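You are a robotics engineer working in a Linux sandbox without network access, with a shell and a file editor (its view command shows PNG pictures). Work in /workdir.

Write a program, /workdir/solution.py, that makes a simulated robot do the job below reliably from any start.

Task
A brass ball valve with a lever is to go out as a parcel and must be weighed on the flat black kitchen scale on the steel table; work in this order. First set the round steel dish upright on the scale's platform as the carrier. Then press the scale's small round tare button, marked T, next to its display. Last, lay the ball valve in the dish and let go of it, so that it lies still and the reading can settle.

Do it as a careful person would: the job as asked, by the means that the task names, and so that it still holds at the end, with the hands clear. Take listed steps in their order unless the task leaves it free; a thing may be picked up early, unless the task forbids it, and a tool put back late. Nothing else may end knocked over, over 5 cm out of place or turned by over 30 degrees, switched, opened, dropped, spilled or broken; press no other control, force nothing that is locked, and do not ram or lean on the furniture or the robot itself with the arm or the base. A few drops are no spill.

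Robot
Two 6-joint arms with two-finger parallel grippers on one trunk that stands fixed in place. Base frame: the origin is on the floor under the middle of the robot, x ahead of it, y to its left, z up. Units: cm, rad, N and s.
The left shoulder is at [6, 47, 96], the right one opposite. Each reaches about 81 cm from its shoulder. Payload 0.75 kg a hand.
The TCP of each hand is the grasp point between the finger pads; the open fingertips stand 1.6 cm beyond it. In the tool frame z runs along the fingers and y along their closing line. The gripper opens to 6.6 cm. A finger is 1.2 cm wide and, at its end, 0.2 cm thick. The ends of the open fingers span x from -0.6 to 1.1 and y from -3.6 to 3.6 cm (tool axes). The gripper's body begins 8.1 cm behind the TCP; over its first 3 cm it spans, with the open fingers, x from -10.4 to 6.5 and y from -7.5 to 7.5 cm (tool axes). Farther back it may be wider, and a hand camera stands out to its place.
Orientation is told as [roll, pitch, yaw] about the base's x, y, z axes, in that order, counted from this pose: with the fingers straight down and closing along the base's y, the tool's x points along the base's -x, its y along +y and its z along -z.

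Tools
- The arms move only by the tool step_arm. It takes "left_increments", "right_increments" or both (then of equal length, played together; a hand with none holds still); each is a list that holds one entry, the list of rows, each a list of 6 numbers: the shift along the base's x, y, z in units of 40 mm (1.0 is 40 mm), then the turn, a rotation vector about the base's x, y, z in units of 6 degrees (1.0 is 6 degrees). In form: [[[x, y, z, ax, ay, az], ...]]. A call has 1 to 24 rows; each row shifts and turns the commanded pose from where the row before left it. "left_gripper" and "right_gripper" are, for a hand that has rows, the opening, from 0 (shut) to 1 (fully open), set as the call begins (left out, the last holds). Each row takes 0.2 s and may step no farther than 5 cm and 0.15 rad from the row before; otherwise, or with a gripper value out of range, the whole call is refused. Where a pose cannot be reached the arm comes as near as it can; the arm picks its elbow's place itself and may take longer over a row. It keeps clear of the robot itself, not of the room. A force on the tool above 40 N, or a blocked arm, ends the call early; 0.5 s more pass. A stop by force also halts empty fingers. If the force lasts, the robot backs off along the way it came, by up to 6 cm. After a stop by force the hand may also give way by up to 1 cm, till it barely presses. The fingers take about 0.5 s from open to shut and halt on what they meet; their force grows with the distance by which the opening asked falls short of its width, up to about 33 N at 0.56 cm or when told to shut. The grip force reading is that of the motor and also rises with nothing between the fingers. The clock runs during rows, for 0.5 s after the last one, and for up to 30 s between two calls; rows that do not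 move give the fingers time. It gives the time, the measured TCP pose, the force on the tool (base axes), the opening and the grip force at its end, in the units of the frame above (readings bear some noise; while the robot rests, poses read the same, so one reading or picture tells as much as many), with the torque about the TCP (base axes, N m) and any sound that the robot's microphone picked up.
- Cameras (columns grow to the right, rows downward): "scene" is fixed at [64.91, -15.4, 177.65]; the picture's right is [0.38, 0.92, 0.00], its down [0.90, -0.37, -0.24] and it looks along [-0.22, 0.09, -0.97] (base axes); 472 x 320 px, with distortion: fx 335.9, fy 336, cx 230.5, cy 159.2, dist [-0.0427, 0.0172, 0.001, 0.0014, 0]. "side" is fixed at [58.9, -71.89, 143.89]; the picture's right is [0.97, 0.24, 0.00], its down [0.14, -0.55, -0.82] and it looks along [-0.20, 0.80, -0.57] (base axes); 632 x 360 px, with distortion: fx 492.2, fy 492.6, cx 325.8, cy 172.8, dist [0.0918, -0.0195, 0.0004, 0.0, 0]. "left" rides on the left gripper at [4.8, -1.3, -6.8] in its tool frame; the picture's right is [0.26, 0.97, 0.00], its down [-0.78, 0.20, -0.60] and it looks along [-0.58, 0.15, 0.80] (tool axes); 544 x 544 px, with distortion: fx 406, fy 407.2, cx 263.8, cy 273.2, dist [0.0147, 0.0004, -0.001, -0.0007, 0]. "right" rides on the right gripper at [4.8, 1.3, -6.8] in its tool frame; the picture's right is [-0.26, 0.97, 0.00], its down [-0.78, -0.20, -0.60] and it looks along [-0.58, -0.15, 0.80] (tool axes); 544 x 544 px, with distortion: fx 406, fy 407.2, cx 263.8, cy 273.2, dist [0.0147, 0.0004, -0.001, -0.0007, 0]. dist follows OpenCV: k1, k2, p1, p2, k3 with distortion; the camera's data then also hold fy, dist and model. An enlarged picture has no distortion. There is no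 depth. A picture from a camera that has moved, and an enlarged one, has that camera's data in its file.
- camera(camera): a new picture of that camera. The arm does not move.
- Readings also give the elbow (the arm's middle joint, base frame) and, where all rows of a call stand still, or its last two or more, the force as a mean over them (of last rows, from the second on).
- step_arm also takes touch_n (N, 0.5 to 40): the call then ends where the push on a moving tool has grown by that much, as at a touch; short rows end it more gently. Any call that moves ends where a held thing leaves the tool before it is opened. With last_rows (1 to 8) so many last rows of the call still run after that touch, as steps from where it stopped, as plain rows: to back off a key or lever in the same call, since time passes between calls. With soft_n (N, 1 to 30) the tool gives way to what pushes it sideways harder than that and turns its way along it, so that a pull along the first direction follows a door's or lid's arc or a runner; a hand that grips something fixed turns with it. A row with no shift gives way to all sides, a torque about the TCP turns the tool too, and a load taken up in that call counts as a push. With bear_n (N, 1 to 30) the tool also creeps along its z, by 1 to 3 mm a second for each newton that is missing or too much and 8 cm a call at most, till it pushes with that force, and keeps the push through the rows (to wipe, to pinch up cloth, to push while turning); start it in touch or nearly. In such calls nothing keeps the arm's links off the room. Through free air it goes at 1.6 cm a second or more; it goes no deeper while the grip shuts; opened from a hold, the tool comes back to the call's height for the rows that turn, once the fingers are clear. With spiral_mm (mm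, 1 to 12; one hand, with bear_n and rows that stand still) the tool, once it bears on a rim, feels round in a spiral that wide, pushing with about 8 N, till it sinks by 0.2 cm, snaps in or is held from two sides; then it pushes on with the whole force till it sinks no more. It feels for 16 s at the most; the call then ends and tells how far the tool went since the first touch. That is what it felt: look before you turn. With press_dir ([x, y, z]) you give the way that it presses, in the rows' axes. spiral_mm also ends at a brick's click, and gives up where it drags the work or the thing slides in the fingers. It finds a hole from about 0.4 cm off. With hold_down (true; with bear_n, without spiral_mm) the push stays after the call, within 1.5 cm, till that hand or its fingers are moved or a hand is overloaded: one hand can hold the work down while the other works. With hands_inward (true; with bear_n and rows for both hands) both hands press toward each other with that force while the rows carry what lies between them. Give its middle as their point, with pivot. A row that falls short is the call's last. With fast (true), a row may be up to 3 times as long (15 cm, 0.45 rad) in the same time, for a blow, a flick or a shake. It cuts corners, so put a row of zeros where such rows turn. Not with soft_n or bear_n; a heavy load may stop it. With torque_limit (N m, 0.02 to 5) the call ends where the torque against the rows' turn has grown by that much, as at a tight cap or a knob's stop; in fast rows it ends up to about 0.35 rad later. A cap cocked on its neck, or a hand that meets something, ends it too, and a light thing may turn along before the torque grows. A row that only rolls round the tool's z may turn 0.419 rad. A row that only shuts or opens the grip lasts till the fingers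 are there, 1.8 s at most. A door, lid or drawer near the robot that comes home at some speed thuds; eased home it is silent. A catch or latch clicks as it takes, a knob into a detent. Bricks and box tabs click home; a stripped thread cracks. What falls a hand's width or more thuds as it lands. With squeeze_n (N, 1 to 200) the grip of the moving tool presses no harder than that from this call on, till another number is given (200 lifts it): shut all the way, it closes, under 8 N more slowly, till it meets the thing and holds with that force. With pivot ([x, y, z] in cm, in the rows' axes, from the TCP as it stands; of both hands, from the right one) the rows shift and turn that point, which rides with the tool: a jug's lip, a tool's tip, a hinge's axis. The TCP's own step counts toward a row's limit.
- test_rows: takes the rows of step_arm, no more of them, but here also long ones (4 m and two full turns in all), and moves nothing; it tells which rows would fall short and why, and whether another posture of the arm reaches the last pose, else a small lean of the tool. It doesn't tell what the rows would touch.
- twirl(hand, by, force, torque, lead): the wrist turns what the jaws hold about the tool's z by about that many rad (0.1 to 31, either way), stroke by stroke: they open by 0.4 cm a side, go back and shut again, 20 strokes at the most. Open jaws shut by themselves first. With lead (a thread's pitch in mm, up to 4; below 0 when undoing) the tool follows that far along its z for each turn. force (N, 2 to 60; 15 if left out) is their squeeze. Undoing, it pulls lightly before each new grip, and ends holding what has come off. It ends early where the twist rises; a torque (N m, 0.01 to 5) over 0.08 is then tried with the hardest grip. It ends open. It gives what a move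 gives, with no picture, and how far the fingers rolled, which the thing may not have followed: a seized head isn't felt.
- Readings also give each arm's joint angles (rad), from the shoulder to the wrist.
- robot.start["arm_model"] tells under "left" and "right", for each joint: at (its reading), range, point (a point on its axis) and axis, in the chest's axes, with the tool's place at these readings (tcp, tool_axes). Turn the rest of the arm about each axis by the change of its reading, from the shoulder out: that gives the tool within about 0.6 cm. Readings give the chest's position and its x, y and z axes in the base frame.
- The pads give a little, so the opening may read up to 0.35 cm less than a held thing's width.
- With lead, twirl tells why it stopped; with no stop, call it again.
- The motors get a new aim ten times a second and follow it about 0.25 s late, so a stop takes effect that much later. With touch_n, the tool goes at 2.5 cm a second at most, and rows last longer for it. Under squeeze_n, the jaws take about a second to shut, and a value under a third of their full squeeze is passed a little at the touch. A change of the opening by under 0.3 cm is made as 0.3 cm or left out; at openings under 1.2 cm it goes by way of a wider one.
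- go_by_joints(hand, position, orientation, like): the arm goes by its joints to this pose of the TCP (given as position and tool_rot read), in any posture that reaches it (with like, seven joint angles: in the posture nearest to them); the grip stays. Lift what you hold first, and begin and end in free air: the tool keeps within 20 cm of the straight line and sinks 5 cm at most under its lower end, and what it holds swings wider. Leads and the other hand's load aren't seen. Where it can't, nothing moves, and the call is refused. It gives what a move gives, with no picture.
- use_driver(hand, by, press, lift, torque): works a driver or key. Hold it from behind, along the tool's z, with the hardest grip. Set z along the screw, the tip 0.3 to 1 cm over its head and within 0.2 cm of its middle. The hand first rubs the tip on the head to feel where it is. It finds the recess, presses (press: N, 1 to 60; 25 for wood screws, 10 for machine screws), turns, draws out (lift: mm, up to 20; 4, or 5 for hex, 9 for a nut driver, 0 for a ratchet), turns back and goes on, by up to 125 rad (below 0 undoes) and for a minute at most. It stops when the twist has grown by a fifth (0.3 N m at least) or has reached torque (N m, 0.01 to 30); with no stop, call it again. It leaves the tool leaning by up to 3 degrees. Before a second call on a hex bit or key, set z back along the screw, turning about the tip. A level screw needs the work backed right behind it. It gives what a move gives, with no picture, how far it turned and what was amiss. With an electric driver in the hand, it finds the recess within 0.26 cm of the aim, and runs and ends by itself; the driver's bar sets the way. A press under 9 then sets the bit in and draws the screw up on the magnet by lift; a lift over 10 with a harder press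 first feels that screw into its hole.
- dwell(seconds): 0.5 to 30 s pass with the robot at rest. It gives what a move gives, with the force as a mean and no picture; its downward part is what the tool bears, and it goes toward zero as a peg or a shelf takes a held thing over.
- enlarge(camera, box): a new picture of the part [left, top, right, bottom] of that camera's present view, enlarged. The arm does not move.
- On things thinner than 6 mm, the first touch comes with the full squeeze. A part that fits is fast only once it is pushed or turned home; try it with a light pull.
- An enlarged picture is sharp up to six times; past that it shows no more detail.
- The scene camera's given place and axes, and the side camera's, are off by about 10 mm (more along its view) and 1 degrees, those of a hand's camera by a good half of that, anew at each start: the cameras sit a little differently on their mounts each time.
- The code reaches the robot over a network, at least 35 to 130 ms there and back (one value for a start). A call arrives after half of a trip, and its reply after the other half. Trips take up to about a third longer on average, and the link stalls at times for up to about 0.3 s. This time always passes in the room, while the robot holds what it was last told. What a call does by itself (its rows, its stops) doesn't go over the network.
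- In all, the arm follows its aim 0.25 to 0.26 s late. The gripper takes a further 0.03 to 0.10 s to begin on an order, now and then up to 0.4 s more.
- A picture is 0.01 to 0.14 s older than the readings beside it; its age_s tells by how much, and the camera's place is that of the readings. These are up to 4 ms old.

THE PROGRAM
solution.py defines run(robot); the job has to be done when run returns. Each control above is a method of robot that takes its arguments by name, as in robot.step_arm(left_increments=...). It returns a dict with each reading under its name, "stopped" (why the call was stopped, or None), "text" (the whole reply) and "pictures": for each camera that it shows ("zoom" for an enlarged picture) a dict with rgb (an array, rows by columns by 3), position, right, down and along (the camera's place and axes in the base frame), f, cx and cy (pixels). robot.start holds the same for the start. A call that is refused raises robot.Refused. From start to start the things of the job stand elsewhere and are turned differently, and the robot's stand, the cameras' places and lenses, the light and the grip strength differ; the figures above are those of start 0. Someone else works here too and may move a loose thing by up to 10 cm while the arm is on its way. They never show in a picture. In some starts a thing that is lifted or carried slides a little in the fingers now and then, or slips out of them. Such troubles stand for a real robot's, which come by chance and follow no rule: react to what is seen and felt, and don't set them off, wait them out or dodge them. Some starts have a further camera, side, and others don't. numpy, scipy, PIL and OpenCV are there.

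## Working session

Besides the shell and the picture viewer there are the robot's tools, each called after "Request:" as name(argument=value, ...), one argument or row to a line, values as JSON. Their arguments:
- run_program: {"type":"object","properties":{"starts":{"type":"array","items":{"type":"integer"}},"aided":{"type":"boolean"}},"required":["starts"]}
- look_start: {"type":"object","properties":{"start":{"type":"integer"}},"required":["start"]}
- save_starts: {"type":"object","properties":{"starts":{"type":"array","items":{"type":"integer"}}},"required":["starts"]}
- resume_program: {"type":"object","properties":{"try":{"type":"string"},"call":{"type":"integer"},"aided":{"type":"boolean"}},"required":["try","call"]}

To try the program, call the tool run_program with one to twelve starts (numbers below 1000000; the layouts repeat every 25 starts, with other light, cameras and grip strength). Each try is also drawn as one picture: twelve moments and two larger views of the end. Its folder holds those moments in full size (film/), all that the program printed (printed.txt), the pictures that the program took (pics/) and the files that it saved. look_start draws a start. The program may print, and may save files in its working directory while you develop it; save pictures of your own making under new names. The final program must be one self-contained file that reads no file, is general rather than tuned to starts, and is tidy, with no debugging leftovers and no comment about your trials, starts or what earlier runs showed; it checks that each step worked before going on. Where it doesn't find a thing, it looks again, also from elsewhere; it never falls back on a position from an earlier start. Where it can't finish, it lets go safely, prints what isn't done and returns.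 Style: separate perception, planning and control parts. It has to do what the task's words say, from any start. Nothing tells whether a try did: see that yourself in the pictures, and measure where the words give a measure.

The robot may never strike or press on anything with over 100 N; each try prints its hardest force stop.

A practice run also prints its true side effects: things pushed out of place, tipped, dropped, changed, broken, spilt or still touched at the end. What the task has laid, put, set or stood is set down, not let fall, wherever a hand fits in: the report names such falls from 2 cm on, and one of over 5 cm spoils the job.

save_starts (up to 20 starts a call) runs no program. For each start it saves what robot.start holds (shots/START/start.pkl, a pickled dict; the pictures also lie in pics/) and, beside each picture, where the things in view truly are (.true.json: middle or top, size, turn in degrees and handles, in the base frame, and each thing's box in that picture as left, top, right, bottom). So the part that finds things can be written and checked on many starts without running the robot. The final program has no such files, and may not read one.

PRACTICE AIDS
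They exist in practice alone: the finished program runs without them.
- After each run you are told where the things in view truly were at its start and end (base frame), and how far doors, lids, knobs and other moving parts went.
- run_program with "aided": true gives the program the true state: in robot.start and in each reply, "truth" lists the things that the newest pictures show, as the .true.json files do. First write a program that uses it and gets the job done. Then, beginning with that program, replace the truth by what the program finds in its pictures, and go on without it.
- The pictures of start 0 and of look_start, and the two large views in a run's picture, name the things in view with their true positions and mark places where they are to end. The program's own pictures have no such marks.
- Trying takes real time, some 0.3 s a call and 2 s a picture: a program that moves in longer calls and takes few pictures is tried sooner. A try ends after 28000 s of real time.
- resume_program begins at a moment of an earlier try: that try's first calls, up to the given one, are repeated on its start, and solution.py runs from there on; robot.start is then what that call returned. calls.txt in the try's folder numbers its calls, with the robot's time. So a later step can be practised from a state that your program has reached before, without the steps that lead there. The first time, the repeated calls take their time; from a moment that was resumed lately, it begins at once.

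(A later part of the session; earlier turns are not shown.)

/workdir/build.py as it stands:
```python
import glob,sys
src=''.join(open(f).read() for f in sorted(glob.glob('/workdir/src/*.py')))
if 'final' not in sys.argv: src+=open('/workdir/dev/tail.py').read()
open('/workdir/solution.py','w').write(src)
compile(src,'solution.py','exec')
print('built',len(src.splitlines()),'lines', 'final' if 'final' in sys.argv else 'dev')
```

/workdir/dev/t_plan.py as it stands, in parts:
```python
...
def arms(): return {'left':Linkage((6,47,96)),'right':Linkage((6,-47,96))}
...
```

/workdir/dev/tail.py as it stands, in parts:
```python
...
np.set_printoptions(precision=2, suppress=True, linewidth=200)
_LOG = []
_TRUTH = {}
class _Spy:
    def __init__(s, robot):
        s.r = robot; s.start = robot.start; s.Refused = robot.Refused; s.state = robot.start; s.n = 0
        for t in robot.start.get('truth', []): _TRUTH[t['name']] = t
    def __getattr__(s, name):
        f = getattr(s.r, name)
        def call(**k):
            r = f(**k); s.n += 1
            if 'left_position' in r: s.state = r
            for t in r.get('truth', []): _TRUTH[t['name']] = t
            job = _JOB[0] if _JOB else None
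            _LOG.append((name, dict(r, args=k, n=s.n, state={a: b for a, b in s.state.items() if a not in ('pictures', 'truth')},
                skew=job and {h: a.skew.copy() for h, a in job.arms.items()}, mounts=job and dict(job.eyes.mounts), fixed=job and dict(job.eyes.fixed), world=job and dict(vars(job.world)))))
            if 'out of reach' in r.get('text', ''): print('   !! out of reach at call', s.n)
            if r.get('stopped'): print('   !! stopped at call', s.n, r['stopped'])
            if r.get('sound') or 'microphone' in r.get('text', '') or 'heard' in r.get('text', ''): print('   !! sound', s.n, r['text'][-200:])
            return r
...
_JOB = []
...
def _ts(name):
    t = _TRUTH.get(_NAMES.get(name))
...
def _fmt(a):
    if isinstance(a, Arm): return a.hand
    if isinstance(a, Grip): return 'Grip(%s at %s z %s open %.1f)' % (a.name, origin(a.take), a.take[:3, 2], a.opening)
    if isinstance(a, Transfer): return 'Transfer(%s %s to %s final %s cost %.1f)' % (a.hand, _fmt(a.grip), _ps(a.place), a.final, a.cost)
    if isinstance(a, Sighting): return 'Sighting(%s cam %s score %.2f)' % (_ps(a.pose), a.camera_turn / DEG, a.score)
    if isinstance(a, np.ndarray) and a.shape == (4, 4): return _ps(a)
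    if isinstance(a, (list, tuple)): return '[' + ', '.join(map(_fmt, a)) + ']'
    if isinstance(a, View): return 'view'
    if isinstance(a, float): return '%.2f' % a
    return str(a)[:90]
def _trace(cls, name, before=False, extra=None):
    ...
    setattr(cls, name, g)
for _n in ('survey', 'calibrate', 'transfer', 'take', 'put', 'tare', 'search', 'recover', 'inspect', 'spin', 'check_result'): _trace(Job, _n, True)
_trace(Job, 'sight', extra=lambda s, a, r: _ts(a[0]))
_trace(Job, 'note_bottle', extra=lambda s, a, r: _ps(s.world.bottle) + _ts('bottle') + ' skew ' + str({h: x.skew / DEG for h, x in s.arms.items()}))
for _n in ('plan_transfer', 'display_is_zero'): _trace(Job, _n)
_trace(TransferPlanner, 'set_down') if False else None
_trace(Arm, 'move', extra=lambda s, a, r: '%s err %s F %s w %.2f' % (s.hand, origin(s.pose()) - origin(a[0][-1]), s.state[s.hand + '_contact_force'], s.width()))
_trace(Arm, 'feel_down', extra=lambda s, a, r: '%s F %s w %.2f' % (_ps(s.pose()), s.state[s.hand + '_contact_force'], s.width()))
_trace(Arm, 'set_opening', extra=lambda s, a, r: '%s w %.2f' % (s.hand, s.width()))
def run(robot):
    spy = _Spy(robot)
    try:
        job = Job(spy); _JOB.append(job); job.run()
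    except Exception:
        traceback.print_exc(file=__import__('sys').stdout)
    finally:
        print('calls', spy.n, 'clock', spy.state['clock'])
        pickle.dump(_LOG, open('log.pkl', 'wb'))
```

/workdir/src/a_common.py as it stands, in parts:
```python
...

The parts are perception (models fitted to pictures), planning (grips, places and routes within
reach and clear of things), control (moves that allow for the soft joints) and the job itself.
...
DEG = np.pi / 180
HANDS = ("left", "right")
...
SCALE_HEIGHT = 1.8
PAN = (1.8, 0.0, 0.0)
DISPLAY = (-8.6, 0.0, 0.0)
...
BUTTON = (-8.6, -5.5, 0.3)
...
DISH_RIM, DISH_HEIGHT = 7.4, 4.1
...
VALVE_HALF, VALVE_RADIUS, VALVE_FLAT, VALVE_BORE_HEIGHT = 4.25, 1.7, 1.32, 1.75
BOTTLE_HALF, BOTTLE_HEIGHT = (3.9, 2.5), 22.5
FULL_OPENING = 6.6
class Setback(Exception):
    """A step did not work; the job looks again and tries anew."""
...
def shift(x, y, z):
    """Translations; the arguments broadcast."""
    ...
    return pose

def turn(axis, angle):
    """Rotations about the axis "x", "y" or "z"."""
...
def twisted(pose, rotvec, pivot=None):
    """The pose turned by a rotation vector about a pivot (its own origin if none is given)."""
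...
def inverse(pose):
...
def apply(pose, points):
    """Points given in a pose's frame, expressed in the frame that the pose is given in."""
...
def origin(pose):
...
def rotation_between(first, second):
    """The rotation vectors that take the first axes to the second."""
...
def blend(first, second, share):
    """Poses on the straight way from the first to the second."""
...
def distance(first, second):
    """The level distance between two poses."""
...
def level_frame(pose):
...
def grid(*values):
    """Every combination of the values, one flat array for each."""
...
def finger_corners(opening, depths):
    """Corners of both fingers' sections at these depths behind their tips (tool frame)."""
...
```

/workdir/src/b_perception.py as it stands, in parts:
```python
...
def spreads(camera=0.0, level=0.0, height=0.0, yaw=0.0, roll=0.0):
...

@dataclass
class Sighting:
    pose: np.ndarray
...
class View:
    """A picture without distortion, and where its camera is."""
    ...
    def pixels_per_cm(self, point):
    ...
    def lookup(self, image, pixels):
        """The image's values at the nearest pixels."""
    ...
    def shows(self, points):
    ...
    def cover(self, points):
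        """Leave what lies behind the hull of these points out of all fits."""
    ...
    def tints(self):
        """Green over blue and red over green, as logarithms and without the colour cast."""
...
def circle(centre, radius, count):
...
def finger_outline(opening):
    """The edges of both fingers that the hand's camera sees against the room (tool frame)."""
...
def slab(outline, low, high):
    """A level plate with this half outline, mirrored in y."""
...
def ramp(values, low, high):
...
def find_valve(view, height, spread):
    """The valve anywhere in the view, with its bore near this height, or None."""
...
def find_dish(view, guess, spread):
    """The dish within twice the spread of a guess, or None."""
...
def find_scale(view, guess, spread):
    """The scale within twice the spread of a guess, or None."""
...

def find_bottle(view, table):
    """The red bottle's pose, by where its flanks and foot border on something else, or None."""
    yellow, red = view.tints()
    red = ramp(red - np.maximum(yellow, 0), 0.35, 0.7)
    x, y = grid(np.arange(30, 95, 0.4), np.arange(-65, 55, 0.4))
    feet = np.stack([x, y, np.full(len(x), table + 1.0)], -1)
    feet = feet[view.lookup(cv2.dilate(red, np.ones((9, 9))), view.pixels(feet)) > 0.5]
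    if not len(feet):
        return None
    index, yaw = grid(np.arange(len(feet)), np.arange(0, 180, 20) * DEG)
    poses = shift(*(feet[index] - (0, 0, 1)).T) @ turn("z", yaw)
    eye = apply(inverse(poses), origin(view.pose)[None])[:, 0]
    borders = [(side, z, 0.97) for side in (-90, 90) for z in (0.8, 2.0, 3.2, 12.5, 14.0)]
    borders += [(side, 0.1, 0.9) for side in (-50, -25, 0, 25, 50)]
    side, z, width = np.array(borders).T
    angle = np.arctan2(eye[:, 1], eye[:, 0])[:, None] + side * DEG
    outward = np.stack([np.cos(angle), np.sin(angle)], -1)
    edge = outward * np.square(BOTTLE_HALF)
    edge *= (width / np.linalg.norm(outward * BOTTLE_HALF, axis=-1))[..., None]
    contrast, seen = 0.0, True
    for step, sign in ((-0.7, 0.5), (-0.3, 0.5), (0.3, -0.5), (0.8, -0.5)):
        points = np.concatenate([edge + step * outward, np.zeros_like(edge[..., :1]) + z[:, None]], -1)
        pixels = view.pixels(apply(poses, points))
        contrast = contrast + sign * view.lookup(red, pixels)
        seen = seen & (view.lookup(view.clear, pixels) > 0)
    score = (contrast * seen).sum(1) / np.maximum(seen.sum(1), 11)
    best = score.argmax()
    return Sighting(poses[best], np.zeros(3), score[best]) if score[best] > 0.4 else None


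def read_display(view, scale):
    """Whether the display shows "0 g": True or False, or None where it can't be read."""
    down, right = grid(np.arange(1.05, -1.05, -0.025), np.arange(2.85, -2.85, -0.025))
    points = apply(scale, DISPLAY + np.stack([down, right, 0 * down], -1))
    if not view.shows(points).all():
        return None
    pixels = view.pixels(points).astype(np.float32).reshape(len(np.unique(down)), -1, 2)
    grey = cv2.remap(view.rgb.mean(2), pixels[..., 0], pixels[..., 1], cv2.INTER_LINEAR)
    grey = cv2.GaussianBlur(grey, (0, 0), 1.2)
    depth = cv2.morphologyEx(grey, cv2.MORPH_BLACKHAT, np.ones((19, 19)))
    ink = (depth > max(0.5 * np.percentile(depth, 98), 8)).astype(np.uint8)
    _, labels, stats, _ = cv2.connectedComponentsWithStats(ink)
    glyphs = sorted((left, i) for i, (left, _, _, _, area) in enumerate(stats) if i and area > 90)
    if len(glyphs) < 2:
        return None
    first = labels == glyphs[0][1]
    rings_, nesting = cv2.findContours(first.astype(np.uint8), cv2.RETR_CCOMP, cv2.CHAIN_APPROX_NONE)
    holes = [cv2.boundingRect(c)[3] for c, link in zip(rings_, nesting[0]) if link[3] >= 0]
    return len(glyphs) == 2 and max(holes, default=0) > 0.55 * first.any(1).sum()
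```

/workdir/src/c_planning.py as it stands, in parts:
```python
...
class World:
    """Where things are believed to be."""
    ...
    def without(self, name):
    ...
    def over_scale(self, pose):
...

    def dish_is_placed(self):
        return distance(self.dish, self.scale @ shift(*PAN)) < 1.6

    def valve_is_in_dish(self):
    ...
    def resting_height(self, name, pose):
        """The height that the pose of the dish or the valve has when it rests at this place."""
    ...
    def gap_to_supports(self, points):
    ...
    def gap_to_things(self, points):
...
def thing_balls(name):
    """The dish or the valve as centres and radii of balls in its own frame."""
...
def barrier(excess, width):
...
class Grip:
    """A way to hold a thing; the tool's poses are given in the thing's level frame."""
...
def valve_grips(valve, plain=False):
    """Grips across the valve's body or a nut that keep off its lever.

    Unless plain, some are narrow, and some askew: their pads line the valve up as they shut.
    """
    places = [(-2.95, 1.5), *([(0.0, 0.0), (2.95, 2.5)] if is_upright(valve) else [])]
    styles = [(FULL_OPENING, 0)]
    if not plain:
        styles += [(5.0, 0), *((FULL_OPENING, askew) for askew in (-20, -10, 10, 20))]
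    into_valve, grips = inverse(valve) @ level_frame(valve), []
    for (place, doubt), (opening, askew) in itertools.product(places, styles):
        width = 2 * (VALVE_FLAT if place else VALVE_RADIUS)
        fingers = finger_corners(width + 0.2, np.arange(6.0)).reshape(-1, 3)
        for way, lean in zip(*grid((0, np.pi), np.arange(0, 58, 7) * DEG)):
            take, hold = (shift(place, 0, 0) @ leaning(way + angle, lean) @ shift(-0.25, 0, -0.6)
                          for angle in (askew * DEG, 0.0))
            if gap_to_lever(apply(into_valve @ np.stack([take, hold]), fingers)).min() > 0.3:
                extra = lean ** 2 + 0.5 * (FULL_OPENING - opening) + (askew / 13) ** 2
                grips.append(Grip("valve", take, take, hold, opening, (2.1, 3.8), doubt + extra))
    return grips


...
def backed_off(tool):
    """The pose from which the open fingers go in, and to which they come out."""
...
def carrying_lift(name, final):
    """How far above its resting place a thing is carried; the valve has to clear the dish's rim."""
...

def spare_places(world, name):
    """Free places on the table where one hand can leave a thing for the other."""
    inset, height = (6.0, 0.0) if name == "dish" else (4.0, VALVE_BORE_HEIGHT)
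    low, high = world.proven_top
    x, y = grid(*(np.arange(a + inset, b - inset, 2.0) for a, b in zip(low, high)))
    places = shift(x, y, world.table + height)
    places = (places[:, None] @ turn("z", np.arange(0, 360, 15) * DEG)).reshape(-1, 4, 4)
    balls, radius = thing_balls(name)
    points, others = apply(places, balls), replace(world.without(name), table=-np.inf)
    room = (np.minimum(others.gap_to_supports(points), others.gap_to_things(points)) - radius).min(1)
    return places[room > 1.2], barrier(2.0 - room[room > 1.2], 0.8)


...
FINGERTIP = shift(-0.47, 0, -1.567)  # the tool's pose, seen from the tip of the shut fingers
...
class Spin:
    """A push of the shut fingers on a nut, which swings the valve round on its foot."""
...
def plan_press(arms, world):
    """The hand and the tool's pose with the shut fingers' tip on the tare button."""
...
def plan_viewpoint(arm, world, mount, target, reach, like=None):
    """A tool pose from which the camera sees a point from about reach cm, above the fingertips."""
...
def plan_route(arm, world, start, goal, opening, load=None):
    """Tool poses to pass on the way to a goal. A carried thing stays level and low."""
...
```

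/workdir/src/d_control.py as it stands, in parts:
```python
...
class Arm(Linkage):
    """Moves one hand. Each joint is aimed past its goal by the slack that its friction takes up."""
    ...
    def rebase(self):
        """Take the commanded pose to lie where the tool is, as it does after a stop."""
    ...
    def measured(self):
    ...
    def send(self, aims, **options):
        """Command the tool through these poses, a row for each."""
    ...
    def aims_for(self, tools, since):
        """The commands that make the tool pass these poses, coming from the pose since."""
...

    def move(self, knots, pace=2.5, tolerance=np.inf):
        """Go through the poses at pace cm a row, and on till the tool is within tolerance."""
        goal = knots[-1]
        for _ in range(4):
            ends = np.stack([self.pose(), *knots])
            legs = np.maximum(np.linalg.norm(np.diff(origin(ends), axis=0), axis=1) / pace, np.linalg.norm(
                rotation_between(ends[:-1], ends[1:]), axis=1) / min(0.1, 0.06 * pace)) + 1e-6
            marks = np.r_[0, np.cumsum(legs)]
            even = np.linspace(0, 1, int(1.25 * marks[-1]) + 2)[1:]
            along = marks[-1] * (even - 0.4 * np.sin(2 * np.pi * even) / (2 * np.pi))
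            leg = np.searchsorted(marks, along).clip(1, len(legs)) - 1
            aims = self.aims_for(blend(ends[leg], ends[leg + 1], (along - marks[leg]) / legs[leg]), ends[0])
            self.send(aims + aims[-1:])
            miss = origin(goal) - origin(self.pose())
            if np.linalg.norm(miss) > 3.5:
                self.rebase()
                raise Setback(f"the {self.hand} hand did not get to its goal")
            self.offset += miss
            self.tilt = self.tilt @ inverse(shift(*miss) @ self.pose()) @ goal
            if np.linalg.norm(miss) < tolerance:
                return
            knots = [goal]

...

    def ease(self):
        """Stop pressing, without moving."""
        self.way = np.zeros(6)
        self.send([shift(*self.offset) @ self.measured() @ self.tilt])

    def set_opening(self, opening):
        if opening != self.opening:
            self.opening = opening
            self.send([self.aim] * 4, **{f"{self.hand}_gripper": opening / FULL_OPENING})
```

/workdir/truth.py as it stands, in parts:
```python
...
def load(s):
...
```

View /workdir/v/p.png

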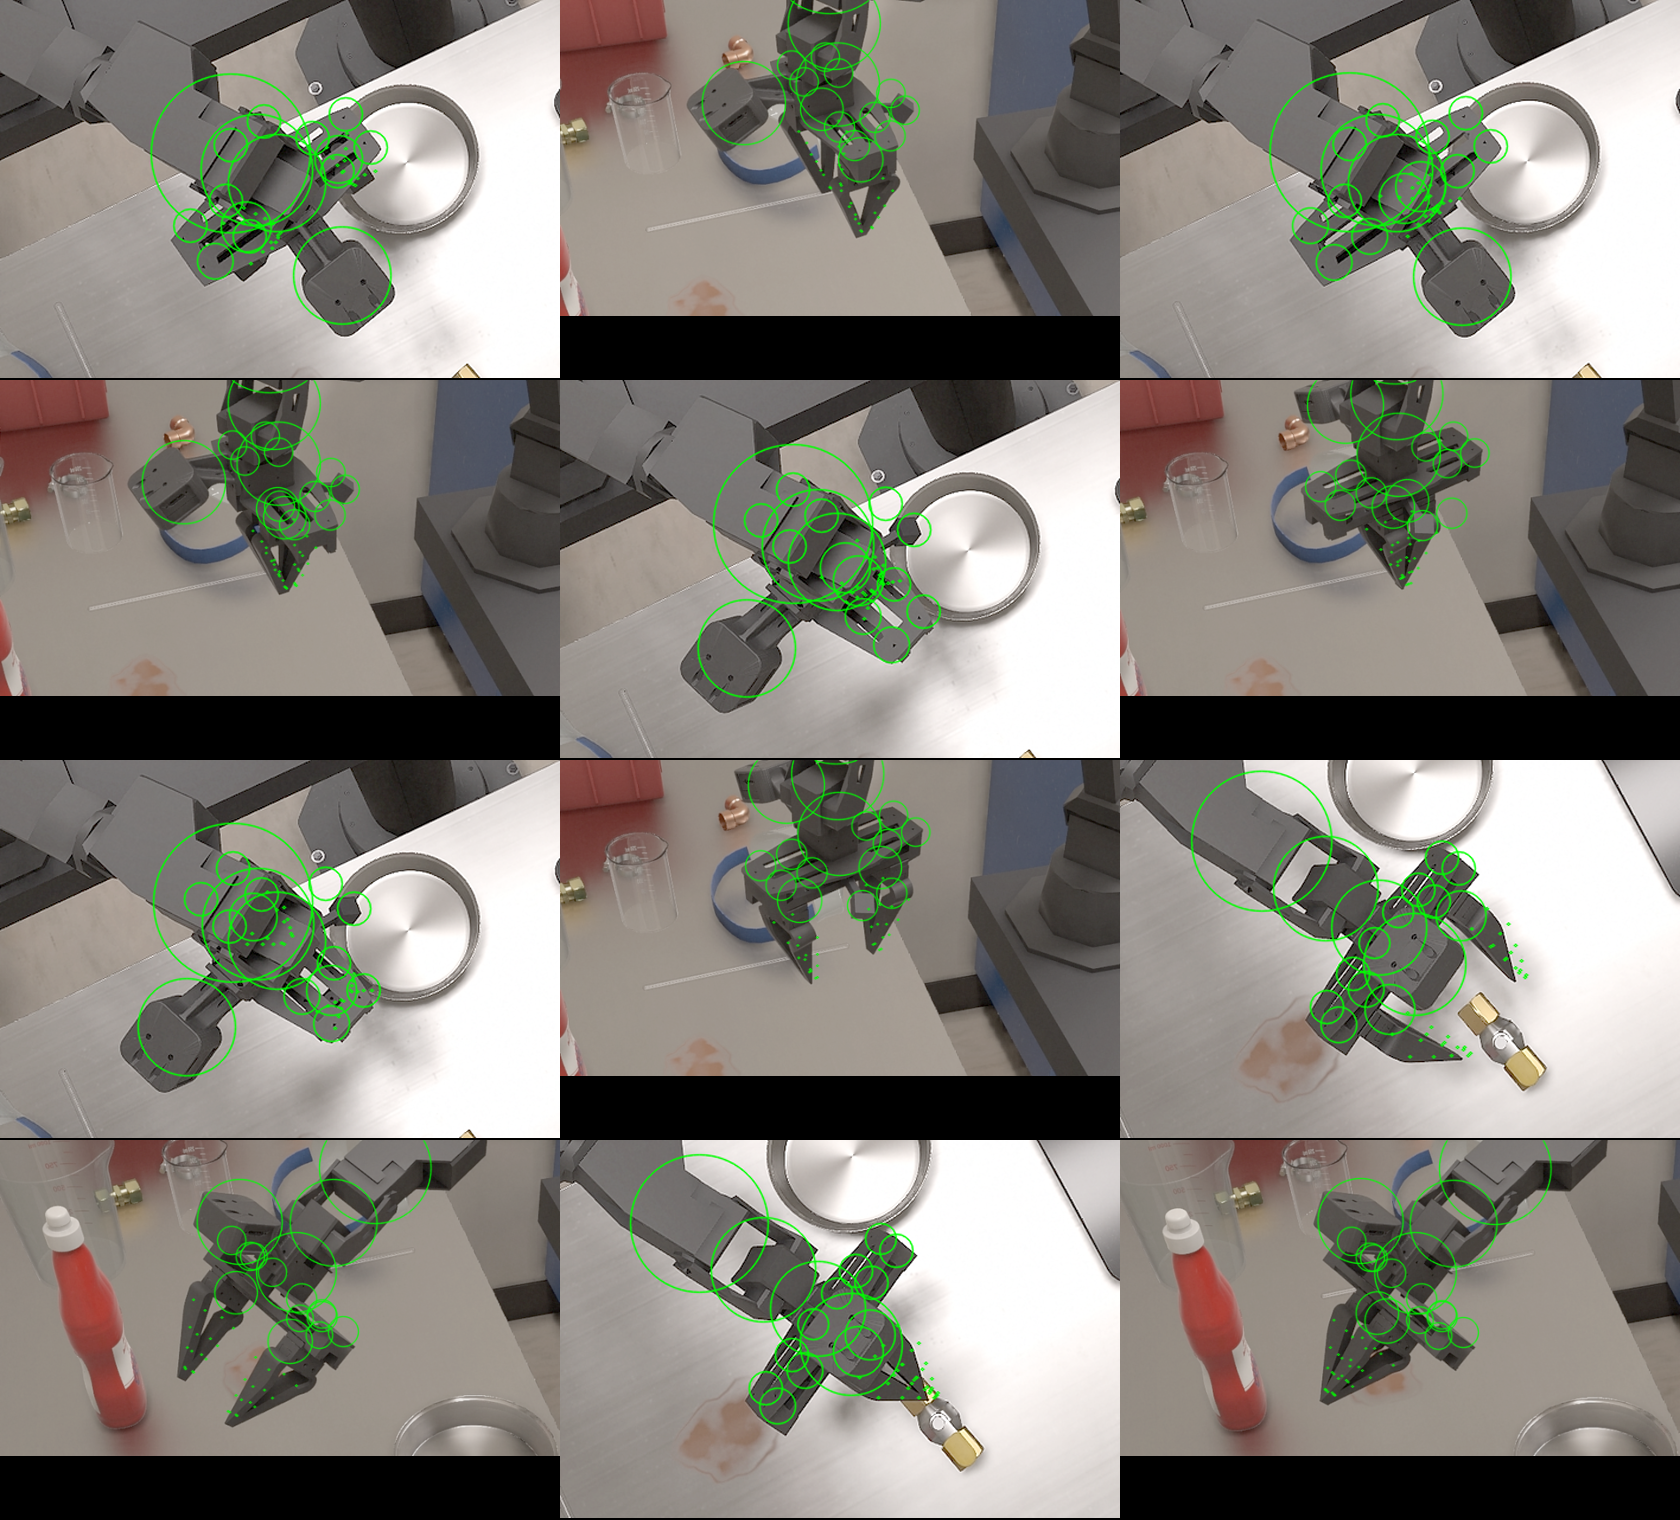

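```bash
cd /workdir && cat > dev/ed.py <<'EOF'
A='/workdir/src/a_common.py'; B='/workdir/src/b_perception.py'; C='/workdir/src/c_planning.py'; D='/workdir/src/d_control.py'; E='/workdir/src/e_job.py'
def sub(path, old, new, count=1):
    s=open(path).read()
    assert s.count(old)>=1, (path, old)
    open(path,'w').write(s.replace(old,new) if count==0 else s.replace(old,new,count))
def between(path, first, last, new):
    s=open(path).read(); i=s.index(first); j=len(s) if last is None else s.index(last,i+1)
    open(path,'w').write(s[:i]+new+s[j:])
EOF
python - <<'EOF'
exec(open('/workdir/dev/ed.py').read())
sub(C,'for askew in (-20, -10, 10, 20))]','for askew in (-30, -20, -10, 10, 20, 30))]')
sub(C,'''        width = 2 * (VALVE_FLAT if place else VALVE_RADIUS)
''','''        if abs(askew) > 20 and not place:
            continue
        width = 2 * (VALVE_FLAT if place else VALVE_RADIUS)
''')
between(C,'def spare_places','@dataclass\nclass Transfer','''def spare_places(arms, world, name):
    """Free places on the table where one hand can leave a thing for the other, with their doubt."""
    inset, height = (6.0, 0.0) if name == "dish" else (4.0, VALVE_BORE_HEIGHT)
    x, y = grid(*(np.arange(low + inset, high - inset, 2.0) for low, high in zip(*world.proven_top)))
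    places = shift(x, y, world.table + height)[:, None] @ turn("z", np.arange(0, 360, 15) * DEG)
    places = places.reshape(-1, 4, 4)
    balls, radius = thing_balls(name)
    points, others = apply(places, balls), replace(world.without(name), table=-np.inf)
    room = (np.minimum(others.gap_to_supports(points), others.gap_to_things(points)) - radius).min(1)
    farness = np.max([distance(places, shift(*arm.shoulder)) for arm in arms.values()], 0)
    chosen = [index for index in np.argsort(farness) if room[index] > 1.2][:1000]
    return places[chosen], barrier(2.0 - room[chosen], 0.8)


''')
sub(C,'spare_places(world, name)\n','spare_places(arms, world, name)\n')
between(B,'def find_bottle','def read_display','''def redness(view):
    yellow, red = view.tints()
    return ramp(red - np.maximum(yellow, 0), 0.35, 0.7)


def bottle_likeness(view, red, poses):
    """For each pose, how well the bottle's flanks and foot part what is red from what isn't."""
    eye = apply(inverse(poses), origin(view.pose))
    borders = [(side, z, 0.97) for side in (-90, 90) for z in (0.8, 2.0, 3.2, 12.5, 14.0)]
    borders += [(side, 0.1, 0.9) for side in (-50, -25, 0, 25, 50)]
    side, z, width = np.array(borders).T
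    angle = np.arctan2(eye[:, 1], eye[:, 0])[:, None] + side * DEG
    outward = np.stack([np.cos(angle), np.sin(angle), 0 * angle], -1)
    half = np.r_[BOTTLE_HALF, 0]
    edge = outward * half ** 2 * (width / np.linalg.norm(outward * half, axis=-1))[..., None]
    edge[..., 2] = z
    contrast, seen = 0.0, True
    for step, sign in ((-0.7, 0.5), (-0.3, 0.5), (0.3, -0.5), (0.8, -0.5)):
        pixels = view.pixels(apply(poses, edge + step * outward))
        contrast = contrast + sign * view.lookup(red, pixels)
        seen = seen & (view.lookup(view.clear, pixels) > 0)
    return (contrast * seen).sum(1) / np.maximum(seen.sum(1), 11)


def find_bottle(views, table):
    """The pose of the red bottle that suits all the views best, or None."""
    reds = [redness(view) for view in views]
    x, y = grid(np.arange(30, 95, 0.4), np.arange(-65, 55, 0.4))
    feet = np.stack([x, y, np.full(len(x), table)], -1)
    near = [view.lookup(cv2.dilate(red, np.ones((9, 9))), view.pixels(feet + (0, 0, 1))) > 0.5
            for view, red in zip(views, reds)]
    feet = feet[np.any(near, 0)]
    if not len(feet):
        return None
    index, yaw = grid(np.arange(len(feet)), np.arange(0, 180, 20) * DEG)
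    poses = shift(*feet[index].T) @ turn("z", yaw)
    scores = np.array([bottle_likeness(view, red, poses) for view, red in zip(views, reds)])
    best = scores.sum(0).argmax()
    return poses[best] if scores[:, best].max() > 0.4 else None


''')
between(D,'    def move(self','    def ease(self','''    def glide(self, knots, pace):
        """Command a smooth way through the poses, at about pace cm a row."""
        ends = np.stack([self.pose(), *knots])
        shifts = np.linalg.norm(np.diff(origin(ends), axis=0), axis=1)
        turns = np.linalg.norm(rotation_between(ends[:-1], ends[1:]), axis=1)
        legs = np.maximum(shifts / pace, turns / min(0.1, 0.06 * pace)) + 1e-6
        marks = np.r_[0, np.cumsum(legs)]
        even = np.linspace(0, 1, int(1.25 * marks[-1]) + 2)[1:]
        along = marks[-1] * (even - 0.4 * np.sin(2 * np.pi * even) / (2 * np.pi))
        leg = np.searchsorted(marks, along).clip(1, len(legs)) - 1
        tools = blend(ends[leg], ends[leg + 1], (along - marks[leg]) / legs[leg])
        aims = self.aims_for(tools, ends[0])
        self.send(aims + aims[-1:])

    def move(self, knots, pace, tolerance=np.inf):
        """Go through the poses and learn from the miss; try twice more to get within tolerance."""
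        goal = knots[-1]
        for attempt in range(3):
            self.glide([goal] if attempt else knots, pace)
            miss = origin(goal) - origin(self.pose())
            if np.linalg.norm(miss) > (1.6 if attempt == 2 else 3.5):
                self.rebase()
                raise Setback(f"the {self.hand} hand did not get to its goal")
            self.offset += 0.8 * miss
            self.tilt = self.tilt @ blend(np.eye(4), inverse(shift(*miss) @ self.pose()) @ goal, 0.8)
            if np.linalg.norm(miss) < tolerance:
                return

    def feel_down(self, depth, press):
        """Sink by up to depth cm, till a click or till the tool stays press cm behind its aim."""
        start = last = self.pose()
        for sunk in np.arange(0.4, depth + press + 0.4, 0.4):
            goal = shift(0, 0, -sunk) @ start
            self.send(self.aims_for(blend(last, goal, (0.5, 1.0)), last))
            last = goal
            if self.heard("click") or self.pose()[2, 3] - goal[2, 3] > press:
                return True
        return False

    def heard(self, sound):
        return sound in str(self.state.get("heard"))

''')
between(D,'    def set_opening',None,'''    def set_opening(self, opening):
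        if opening != self.opening or (opening and abs(self.width() - opening) > 0.5):
            self.opening = opening
            self.send([self.aim] * 4, **{f"{self.hand}_gripper": opening / FULL_OPENING})
''')
EOF
cat > src/e_job.py <<'EOF'


# ======================================================================================== The job

class Eyes:
    """Takes pictures and keeps what has been learnt of the cameras' true places."""

    def __init__(self, robot):
        self.robot = robot
        self.fixed = {name: np.eye(4) for name in ("scene", "side") if name in robot.start["pictures"]}
        self.latest = {}
        self.mounts = {}

    def corrected(self, camera, picture):
        view = View(picture)
        view.pose = self.fixed[camera] @ view.pose
        view.pivot = origin(view.pose)
        return view

    def from_room(self, camera):
        self.latest[camera] = self.corrected(camera, self.robot.camera(camera=camera)["pictures"][camera])
        return self.latest[camera]

    def close_up(self, camera, point, radius):
        """An enlarged view of a fixed camera round a point, or None if it doesn't show it."""
        whole = self.latest[camera]
        if not whole.shows(point):
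            return None
        size = np.array(whole.size)
        half = size * min(radius * whole.pixels_per_cm(point) / size[1], 0.5)
        centre = whole.pixels(point).clip(half, size - half)
        box = [int(value) for value in (*(centre - half), *(centre + half))]
        return self.corrected(camera, self.robot.enlarge(camera=camera, box=box)["pictures"]["zoom"])

    def register(self, camera, scale):
        """Correct a fixed camera's place, so that it sees the scale where a hand has seen it."""
        view = self.from_room(camera)
        fit = find_scale(view, scale, spreads(camera=0.7 * DEG, level=1.4, height=1.2))
        if fit:
            pose = shift(*(origin(scale) - origin(fit.pose))) @ twisted(view.pose, fit.camera_turn)
            self.fixed[camera] = pose @ inverse(view.pose) @ self.fixed[camera]
            view.pose, view.pivot = pose, origin(pose)

    def from_hand(self, arm):
        """A hand's view; the first one also finds how the camera sits, by the fingers in it."""
        view = View(self.robot.camera(camera=arm.hand)["pictures"][arm.hand])
        if arm.hand not in self.mounts:
            fit = finger_outline(arm.width()).fit(view, arm.measured(), spreads(0.4 * DEG, 0.6, 0.6), 6000, 0.3)
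            if fit.score < 0.7:
                raise Setback(f"the {arm.hand} camera doesn't show its fingers clearly")
            self.mounts[arm.hand] = inverse(fit.pose) @ twisted(view.pose, fit.camera_turn)
        view.pose, view.pivot = arm.pose() @ self.mounts[arm.hand], origin(arm.pose())
        for finger in finger_corners(arm.width(), (0.0, 5.5)):
            view.cover(apply(arm.pose(), finger.reshape(-1, 3)))
        return view


class Job:
    def __init__(self, robot):
        self.robot = robot
        self.arms = {hand: Arm(robot, hand) for hand in HANDS}
        self.eyes = Eyes(robot)
        self.world = World()
        self.calibrated = False
        self.tared = False
        self.load = None  # the arm, its grip and where the thing was taken, while one is held

    # ---- Moving about

    def travel(self, arm, goal, load=None, tolerance=np.inf):
        world = self.world.without(load.name) if load else self.world
        opening = arm.width() if load else arm.opening
        arm.move(plan_route(arm, world, arm.pose(), goal, opening, load), 1.6 if load else 3.0, tolerance)

    def go_home(self):
        for arm in self.arms.values():
            if np.linalg.norm(origin(arm.pose()) - origin(arm.home)) > 3:
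                self.travel(arm, arm.home)
            arm.set_opening(FULL_OPENING)

    def look(self, arm, target, reach, like=None):
        self.travel(arm, plan_viewpoint(arm, self.world, self.eyes.mounts[arm.hand], target, reach, like))
        arm.set_opening(FULL_OPENING)
        return self.eyes.from_hand(arm)

    # ---- Finding things

    def sight(self, name, view, loose, anywhere=False):
        """Look for a thing in a view, near its last place first; loose is the camera's spread."""
        world, last = self.world, getattr(self.world, name)
        spread = spreads(camera=loose, height=0.1 if self.calibrated and not loose else 0.5)
        if name == "scale":
            if world.dish is not None:
                view = hidden_by_dish(view, world.dish)
            fit = None if last is None else find_scale(view, last, spread + spreads(level=1.2, yaw=1 * DEG))
            if not fit and anywhere:
                fit = find_scale(view, shift(55, 0, world.table + SCALE_HEIGHT),
                                 spreads(loose, 19.0, 0.8, 90 * DEG))
            return fit
        guess = shift(52, 0, 0) if last is None else last.copy()
        for _ in range(2):
            guess[2, 3] = world.resting_height(name, guess)
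            if name == "valve":
                fit = find_valve(view, guess[2, 3], spread)
            else:
                fit = None if last is None else find_dish(view, guess, spread + spreads(level=1.2))
                if not fit and anywhere:
                    fit = find_dish(view, guess, spread + spreads(level=21.0))
            if not fit or abs(world.resting_height(name, fit.pose) - guess[2, 3]) < 0.5:
                break
            guess = last = fit.pose.copy()
        return fit

    def survey(self):
        """With the hands at home, find all three things, by the fixed cameras if they can."""
        self.go_home()
        missing = ["scale", "dish", "valve"]
        for camera in self.eyes.fixed:
            view = self.eyes.from_room(camera)
            for name in list(missing):
                fit = self.sight(name, view, 0.0, anywhere=True)
                if fit:
                    missing.remove(name)
                    setattr(self.world, name, fit.pose)
            if not missing:
                return
        for name in missing:
            self.search(name)

    def search(self, name):
        """Sweep the table with the hands' cameras for a thing."""
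        last = getattr(self.world, name)
        places = [] if last is None else [origin(last)]
        places += [(x, y, self.world.table) for x in (46, 64) for y in (-12, 14, -30, 32)]
        for place in places:
            arm = self.arms["left" if place[1] > 0 else "right"]
            if arm.hand not in self.eyes.mounts:
                self.eyes.from_hand(arm)
            view = self.look(arm, np.array(place, float), 36.0)
            fit = self.sight(name, view, (1.5 if self.calibrated else 3.5) * DEG, anywhere=True)
            self.go_home()
            if fit:
                return setattr(self.world, name, fit.pose)
        raise Setback(f"the {name} is nowhere to be seen")

    def calibrate(self):
        """Learn from the scale how each hand's camera and the fixed ones truly stand."""
        world, poses = self.world, {}
        self.note_bottle([self.eyes.from_hand(arm) for arm in self.arms.values()])
        for hand, arm in self.arms.items():
            for reach in (34.0, 44.0):
                view = hidden_by_dish(self.look(arm, origin(world.scale), reach), world.dish)
                fit = find_scale(view, world.scale, spreads(4 * DEG, 1.6, 0.9, 0.6 * DEG))
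                if fit:
                    break
            else:
                raise Setback(f"the {hand} camera doesn't find the scale")
            arm.skew = rotation_between(arm.measured(), twisted(arm.pose(), fit.camera_turn))
            poses[hand] = fit.pose
            self.go_home()
        world.scale = poses[min(poses, key=lambda hand: distance(poses[hand], self.arms[hand].home))]
        world.table = world.scale[2, 3] - SCALE_HEIGHT
        for camera in self.eyes.fixed:
            self.eyes.register(camera, world.scale)
        world.dish = world.valve = None
        self.calibrated = True
        self.survey()
        self.note_bottle([*self.eyes.latest.values(), *map(self.eyes.from_hand, self.arms.values())])
        world.prove_top()

    def note_bottle(self, views):
        pose = find_bottle(views, self.world.table)
        if pose is not None:
            self.world.bottle = pose

    def inspect(self, arm, name):
        """Measure a thing, and a bottle that stands near it, with the hand that is to handle it."""
        world = self.world
        if world.bottle is not None and distance(world.bottle, getattr(world, name)) < 20:
            self.note_bottle([self.look(arm, apply(world.bottle, (0, 0, 4.0)), 32.0)])
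        for reach in {"dish": (27.0, 38.0), "valve": (21.0, 34.0)}[name]:
            view = self.look(arm, origin(getattr(world, name)), reach)
            fit = self.sight(name, view, 1.5 * DEG, anywhere=True)
            if fit:
                return setattr(world, name, fit.pose)
        raise Setback(f"the {name} is no longer where it was seen")

    def follow(self, arm, name):
        """Check from close by that a thing is still in its place, and refine that."""
        last = getattr(self.world, name)
        fit = {"dish": follow_dish, "valve": follow_valve}[name](self.eyes.from_hand(arm), last)
        if name == "dish":
            return fit
        if not fit or fit.score < 0.72 or distance(fit.pose, last) > 1.5:
            raise Setback(f"the {name} has been moved")
        setattr(self.world, name, fit.pose)
        return fit

    def display_is_zero(self):
        """Read the display, by a fixed camera if one can, else by a hand's; None if none can."""
        middle = apply(self.world.scale, DISPLAY)
        for camera in self.eyes.latest:
            view = self.eyes.close_up(camera, middle, 9.0)
            fit = view and self.sight("scale", view, 0.0)
            answer = fit and read_display(view, fit.pose)
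            if answer is not None:
                return answer
        view = self.look(self.arms[plan_press(self.arms, self.world)[0]], middle, 20.0)
        fit = self.sight("scale", view, 1.5 * DEG)
        self.go_home()
        if fit:
            view.pose = twisted(view.pose, fit.camera_turn, view.pivot)
        return fit and read_display(view, fit.pose)

    # ---- The steps

    def plan_handling(self, name, aside, favourite=None):
        return plan_handling(self.arms, self.world, name, aside, favourite)

    def handle(self, name, aside=False):
        """Bring the dish or the valve a step nearer to its goal, or put it aside."""
        arm = self.arms[self.plan_handling(name, aside).hand]
        self.inspect(arm, name)
        plan = self.plan_handling(name, aside, arm.hand)
        if plan.hand != arm.hand:
            self.go_home()
            arm = self.arms[plan.hand]
        if isinstance(plan, Spin):
            self.spin(arm, plan.path)
        else:
            self.take(arm, plan.grip)
            self.put(arm, plan.grip, plan.place, plan.final)

    def approach(self, arm, name, tool, opening):
        """Bring the hand to a pose given in a thing's level frame, watching the thing on the way."""
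        arm.set_opening(opening)
        self.travel(arm, backed_off(self.world.frame(name) @ tool))
        for share in (0.45, 0.0):
            self.follow(arm, name)
            goal = self.world.frame(name) @ tool
            arm.move([blend(goal, backed_off(goal), share)], 0.8)
        self.follow(arm, name)
        goal = self.world.frame(name) @ tool
        if np.linalg.norm(origin(goal) - origin(arm.pose())) > 0.45:
            arm.move([goal], 0.6, tolerance=0.45)

    def spin(self, arm, path):
        self.approach(arm, "valve", path[0], 0.0)
        tools = self.world.frame("valve") @ path
        arm.move(tools[1:], 0.45)
        arm.move([shift(0, 0, 1.0) @ tools[-1] @ shift(0, 0, -2.0), backed_off(tools[-1])], 1.0)

    def take(self, arm, grip):
        self.approach(arm, grip.name, grip.take, grip.opening)
        frame = self.world.frame(grip.name)
        self.load = arm, grip, frame @ grip.lift
        arm.set_opening(0.0)
        self.check_hold(arm, grip)
        arm.move([shift(0, 0, carrying_lift(grip.name, False)) @ frame @ grip.lift], 0.7, tolerance=0.7)

    def check_hold(self, arm, grip):
        if not grip.width[0] < arm.width() < grip.width[1]:
            raise Setback(f"the fingers don't hold the {grip.name}")

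    def put(self, arm, grip, place, final):
        name, tool = grip.name, place @ grip.hold
        self.check_hold(arm, grip)
        self.travel(arm, shift(0, 0, carrying_lift(name, final)) @ tool, grip, tolerance=0.7)
        self.check_hold(arm, grip)
        self.set_down(arm, grip, tool)
        setattr(self.world, name, place @ inverse(self.world.frame(name)) @ getattr(self.world, name))

    def set_down(self, arm, grip, tool):
        arm.move([shift(0, 0, 1.1) @ tool], 0.7, tolerance=0.45)
        arm.feel_down(2.6, 0.6)
        arm.ease()
        arm.set_opening(grip.opening)
        self.load = None
        arm.move([backed_off(arm.pose())], 1.0)

    def tare(self):
        hand, tool = plan_press(self.arms, self.world)
        arm = self.arms[hand]
        view = self.look(arm, apply(self.world.scale, np.add(DISPLAY, BUTTON) / 2), 20.0, tool)
        fit = self.sight("scale", view, 1.5 * DEG)
        if not fit:
            raise Setback("the scale is no longer where it was seen")
        self.world.scale = fit.pose
        tool = plan_press({hand: arm}, self.world)[1]
        arm.set_opening(0.0)
        self.travel(arm, shift(0, 0, 3.5) @ tool)
        arm.move([shift(0, 0, 1.0) @ tool], 0.7, tolerance=0.3)
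        arm.feel_down(2.0, 0.8)
        clicked = arm.heard("click")
        arm.move([shift(0, 0, 4.0) @ tool], 1.0)
        self.go_home()
        zero = self.display_is_zero()
        self.tared = clicked if zero is None else zero

    def step(self):
        """Look how things stand and do the next thing; tells whether all is done."""
        self.survey()
        if not self.calibrated:
            self.calibrate()
        world = self.world
        placed = world.dish_is_placed(2.2 if self.tared else 1.4)
        self.tared &= placed
        if not self.tared and (world.valve_is_in_dish() or world.over_scale(world.valve)):
            self.handle("valve", aside=True)
        elif not placed:
            self.handle("dish")
        elif not self.tared:
            self.tare()
        elif not world.valve_is_in_dish():
            self.handle("valve")
        else:
            self.robot.dwell(seconds=2.0)
            self.tared = not self.display_is_zero()
            return self.tared
        return False

    def run(self):
        for _ in range(24):
            try:
                if self.step():
                    print("Done: the dish is on the scale, the scale is tared and the valve lies in the dish.")
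                    return
            except Setback as setback:
                print("Setback:", setback)
                self.recover()

    def recover(self):
        for arm in self.arms.values():
            if self.load and self.load[0] is arm:
                _, grip, tool = self.load
                if arm.width() > grip.width[0]:
                    if distance(arm.pose(), tool) > 1.5:
                        self.travel(arm, shift(0, 0, carrying_lift(grip.name, False)) @ tool, grip)
                    self.set_down(arm, grip, tool)
                self.load = None
            if arm.pose()[2, 3] < self.world.table + 9:
                arm.move([backed_off(arm.pose())], 1.0)


def hidden_by_dish(view, dish):
    """A copy of the view in which what the dish hides is left out."""
    view = copy.copy(view)
    view.clear = view.clear.copy()
    view.cover(apply(dish, thing_balls("dish")[0] * (1.08, 1.08, 1.05)))
    return view


def run(robot):
    Job(robot).run()
EOF
python - <<'EOF'
exec(open('/workdir/dev/ed.py').read())
sub(C,'''    def dish_is_placed(self):
        return distance(self.dish, self.scale @ shift(*PAN)) < 1.6
''','''    def frame(self, name):
        return level_frame(getattr(self, name))

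    def prove_top(self):
        """Take the box round the three things, as they stand now, to be table."""
        corners = np.concatenate([apply(self.scale, slab(((-11.0, 8.5), (11.0, 8.5)), 0, 0)),
                                  circle(origin(self.dish), DISH_RIM, 4),
                                  circle(origin(self.valve), VALVE_HALF, 4)])[:, :2]
        self.proven_top = corners.min(0), corners.max(0)

    def dish_is_placed(self, tolerance):
        return bool(distance(self.dish, self.scale @ shift(*PAN)) < tolerance)
''')
T='/workdir/dev/tail.py'
sub(T,"_LOG = []\n","_LOG = []\n_OUT = open('trace.txt', 'w')\nimport builtins\ndef print(*a, **k):\n    builtins.print(*a, file=_OUT, flush=True)\n    if not str(a[0]).startswith('['): builtins.print(*a)\n")
sub(T,"if r.get('sound') or 'microphone' in r.get('text', '') or 'heard' in r.get('text', ''): print('   !! sound', s.n, r['text'][-200:])","if r.get('heard'): print('   !! heard', s.n, r['heard'])")
sub(T,"world=job and dict(vars(job.world))","world=job and dict(vars(job.world)), aim=job and {h: a.aim.copy() for h, a in job.arms.items()}")
sub(T,"    if isinstance(a, Sighting)","    if isinstance(a, Spin): return 'Spin(%s %s -> %s lean %.0f cost %.1f)' % (a.hand, origin(a.path[1] @ inverse(FINGERTIP)), origin(a.path[-1] @ inverse(FINGERTIP)), np.arccos(-a.path[0][2, 2]) / DEG, a.cost)\n    if isinstance(a, Sighting)")
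sub(T,"'Grip(%s at %s z %s open %.1f)' % (a.name, origin(a.take), a.take[:3, 2], a.opening)","'Grip(%s at %s lean %.0f askew %.0f open %.1f)' % (a.name, origin(a.take), np.arccos(-a.take[2, 2]) / DEG, rotation_between(a.hold, a.take)[2] / DEG, a.opening)")
sub(T,"    if isinstance(a, (list, tuple)): return '[' + ', '.join(map(_fmt, a)) + ']'","    if isinstance(a, (list, tuple)) or isinstance(a, np.ndarray) and a.ndim == 3: return '%d..' % len(a) + _fmt(a[-1])")
sub(T,"('survey', 'calibrate', 'transfer',","('survey', 'calibrate',")
sub(T,"('plan_transfer', 'display_is_zero')","('plan_handling', 'display_is_zero')")
sub(T,"_trace(TransferPlanner, 'set_down') if False else None","_trace(Job, 'follow', extra=lambda s, a, r: _ts(a[1]))")
sub(T,"s.hand + '_contact_force'], s.width()))\n_trace(Arm, 'feel","s.hand + '_contact_force'], s.width()) + (_ts(_JOB[0].load[1].name) if _JOB[0].load else ''))\n_trace(Arm, 'feel")
between(T,"_trace(Arm, 'set_opening'","def run","""_so = Arm.set_opening
def _set_opening(s, o):
    n = s.robot.n; _so(s, o)
    if s.robot.n > n: print('[%d]   opening %s %.1f w %.2f %s' % (s.robot.n, s.hand, o, s.width(), _ts(_JOB[0].load[1].name) if _JOB[0].load else ''))
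Arm.set_opening = _set_opening
""")
sub(T,"traceback.print_exc(file=__import__('sys').stdout)","print(traceback.format_exc())")
sub(T,"        pickle.dump(_LOG","        _OUT.close(); pickle.dump(_LOG")
EOF
python build.py; timeout 500 python dev/t_plan.py 13 15 3
```

```text
built 1609 lines dev
== 13 scale [58.1  8.  86.8] yaw 0 dish [ 48.1 -18.5  85. ] yaw 0 valve [ 75.3  -17.5   86.75] yaw 83
   dish right at [ 2.15 -6.67  3.35] lean 15 askew -0 open 4.2 -> [46.7 -7.9 85. ] yaw -15 final False cost 0.0 0.6s
   dish left at [-5.89  3.8   3.35] lean 15 askew -0 open 4.2 -> [59.9  8.  86.8] yaw -10 final True cost 0.4 0.5s
   valve SPIN right from [ 2.6   1.62 -0.2 ] to [ 3.    0.63 -0.2 ] lean 54 cost 11.2 1.3s
   valve right at [-3.29  0.12  0.54] lean 56 askew -20 open 6.6 -> [44.7  -7.9  86.75] yaw 120 final False cost 6.7 1.9s
   valve left at [ 0.14 -0.    0.63] lean 35 askew 0 open 6.6 -> [59.9  8.  89.8] yaw 130 final True cost 0.6 4.8s
== 15 scale [52.  16.  86.8] yaw 0 dish [ 40.9 -13.1  85. ] yaw 0 valve [ 74.1  -15.7   86.75] yaw 42
   dish left at [-3.2   6.24  3.35] lean 15 askew 0 open 4.2 -> [53.8 16.  86.8] yaw 0 final True cost 1.8 1.6s
   valve right at [-3.2   0.14  0.58] lean 49 askew -30 open 6.6 -> [41.5   1.5  86.75] yaw 0 final False cost 10.7 2.4s
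   valve left at [0.1  0.   0.64] lean 14 askew 0 open 6.6 -> [53.8 16.  89.8] yaw 0 final True cost 0.2 2.7s
== 3 scale [57.   8.  86.8] yaw 0 dish [ 41.3 -21.8  85. ] yaw 0 valve [ 75.   -17.4   86.75] yaw 46
   dish right at [ 5.2  -4.7   3.35] lean 15 askew -0 open 4.2 -> [ 39.9 -11.2  85. ] yaw 0 final False cost 0.0 1.2s
   dish left at [-3.2   6.24  3.35] lean 15 askew 0 open 4.2 -> [58.8  8.  86.8] yaw 0 final True cost 0.1 0.9s
   valve right at [-3.23  0.05  0.58] lean 49 askew -10 open 6.6 -> [39.9  -7.2  86.75] yaw 105 final False cost 3.3 1.5s
   valve left at [ 0.06 -0.    0.65] lean 28 askew 0 open 6.6 -> [58.8  8.  89.8] yaw 140 final True cost 0.4 6.0s
```

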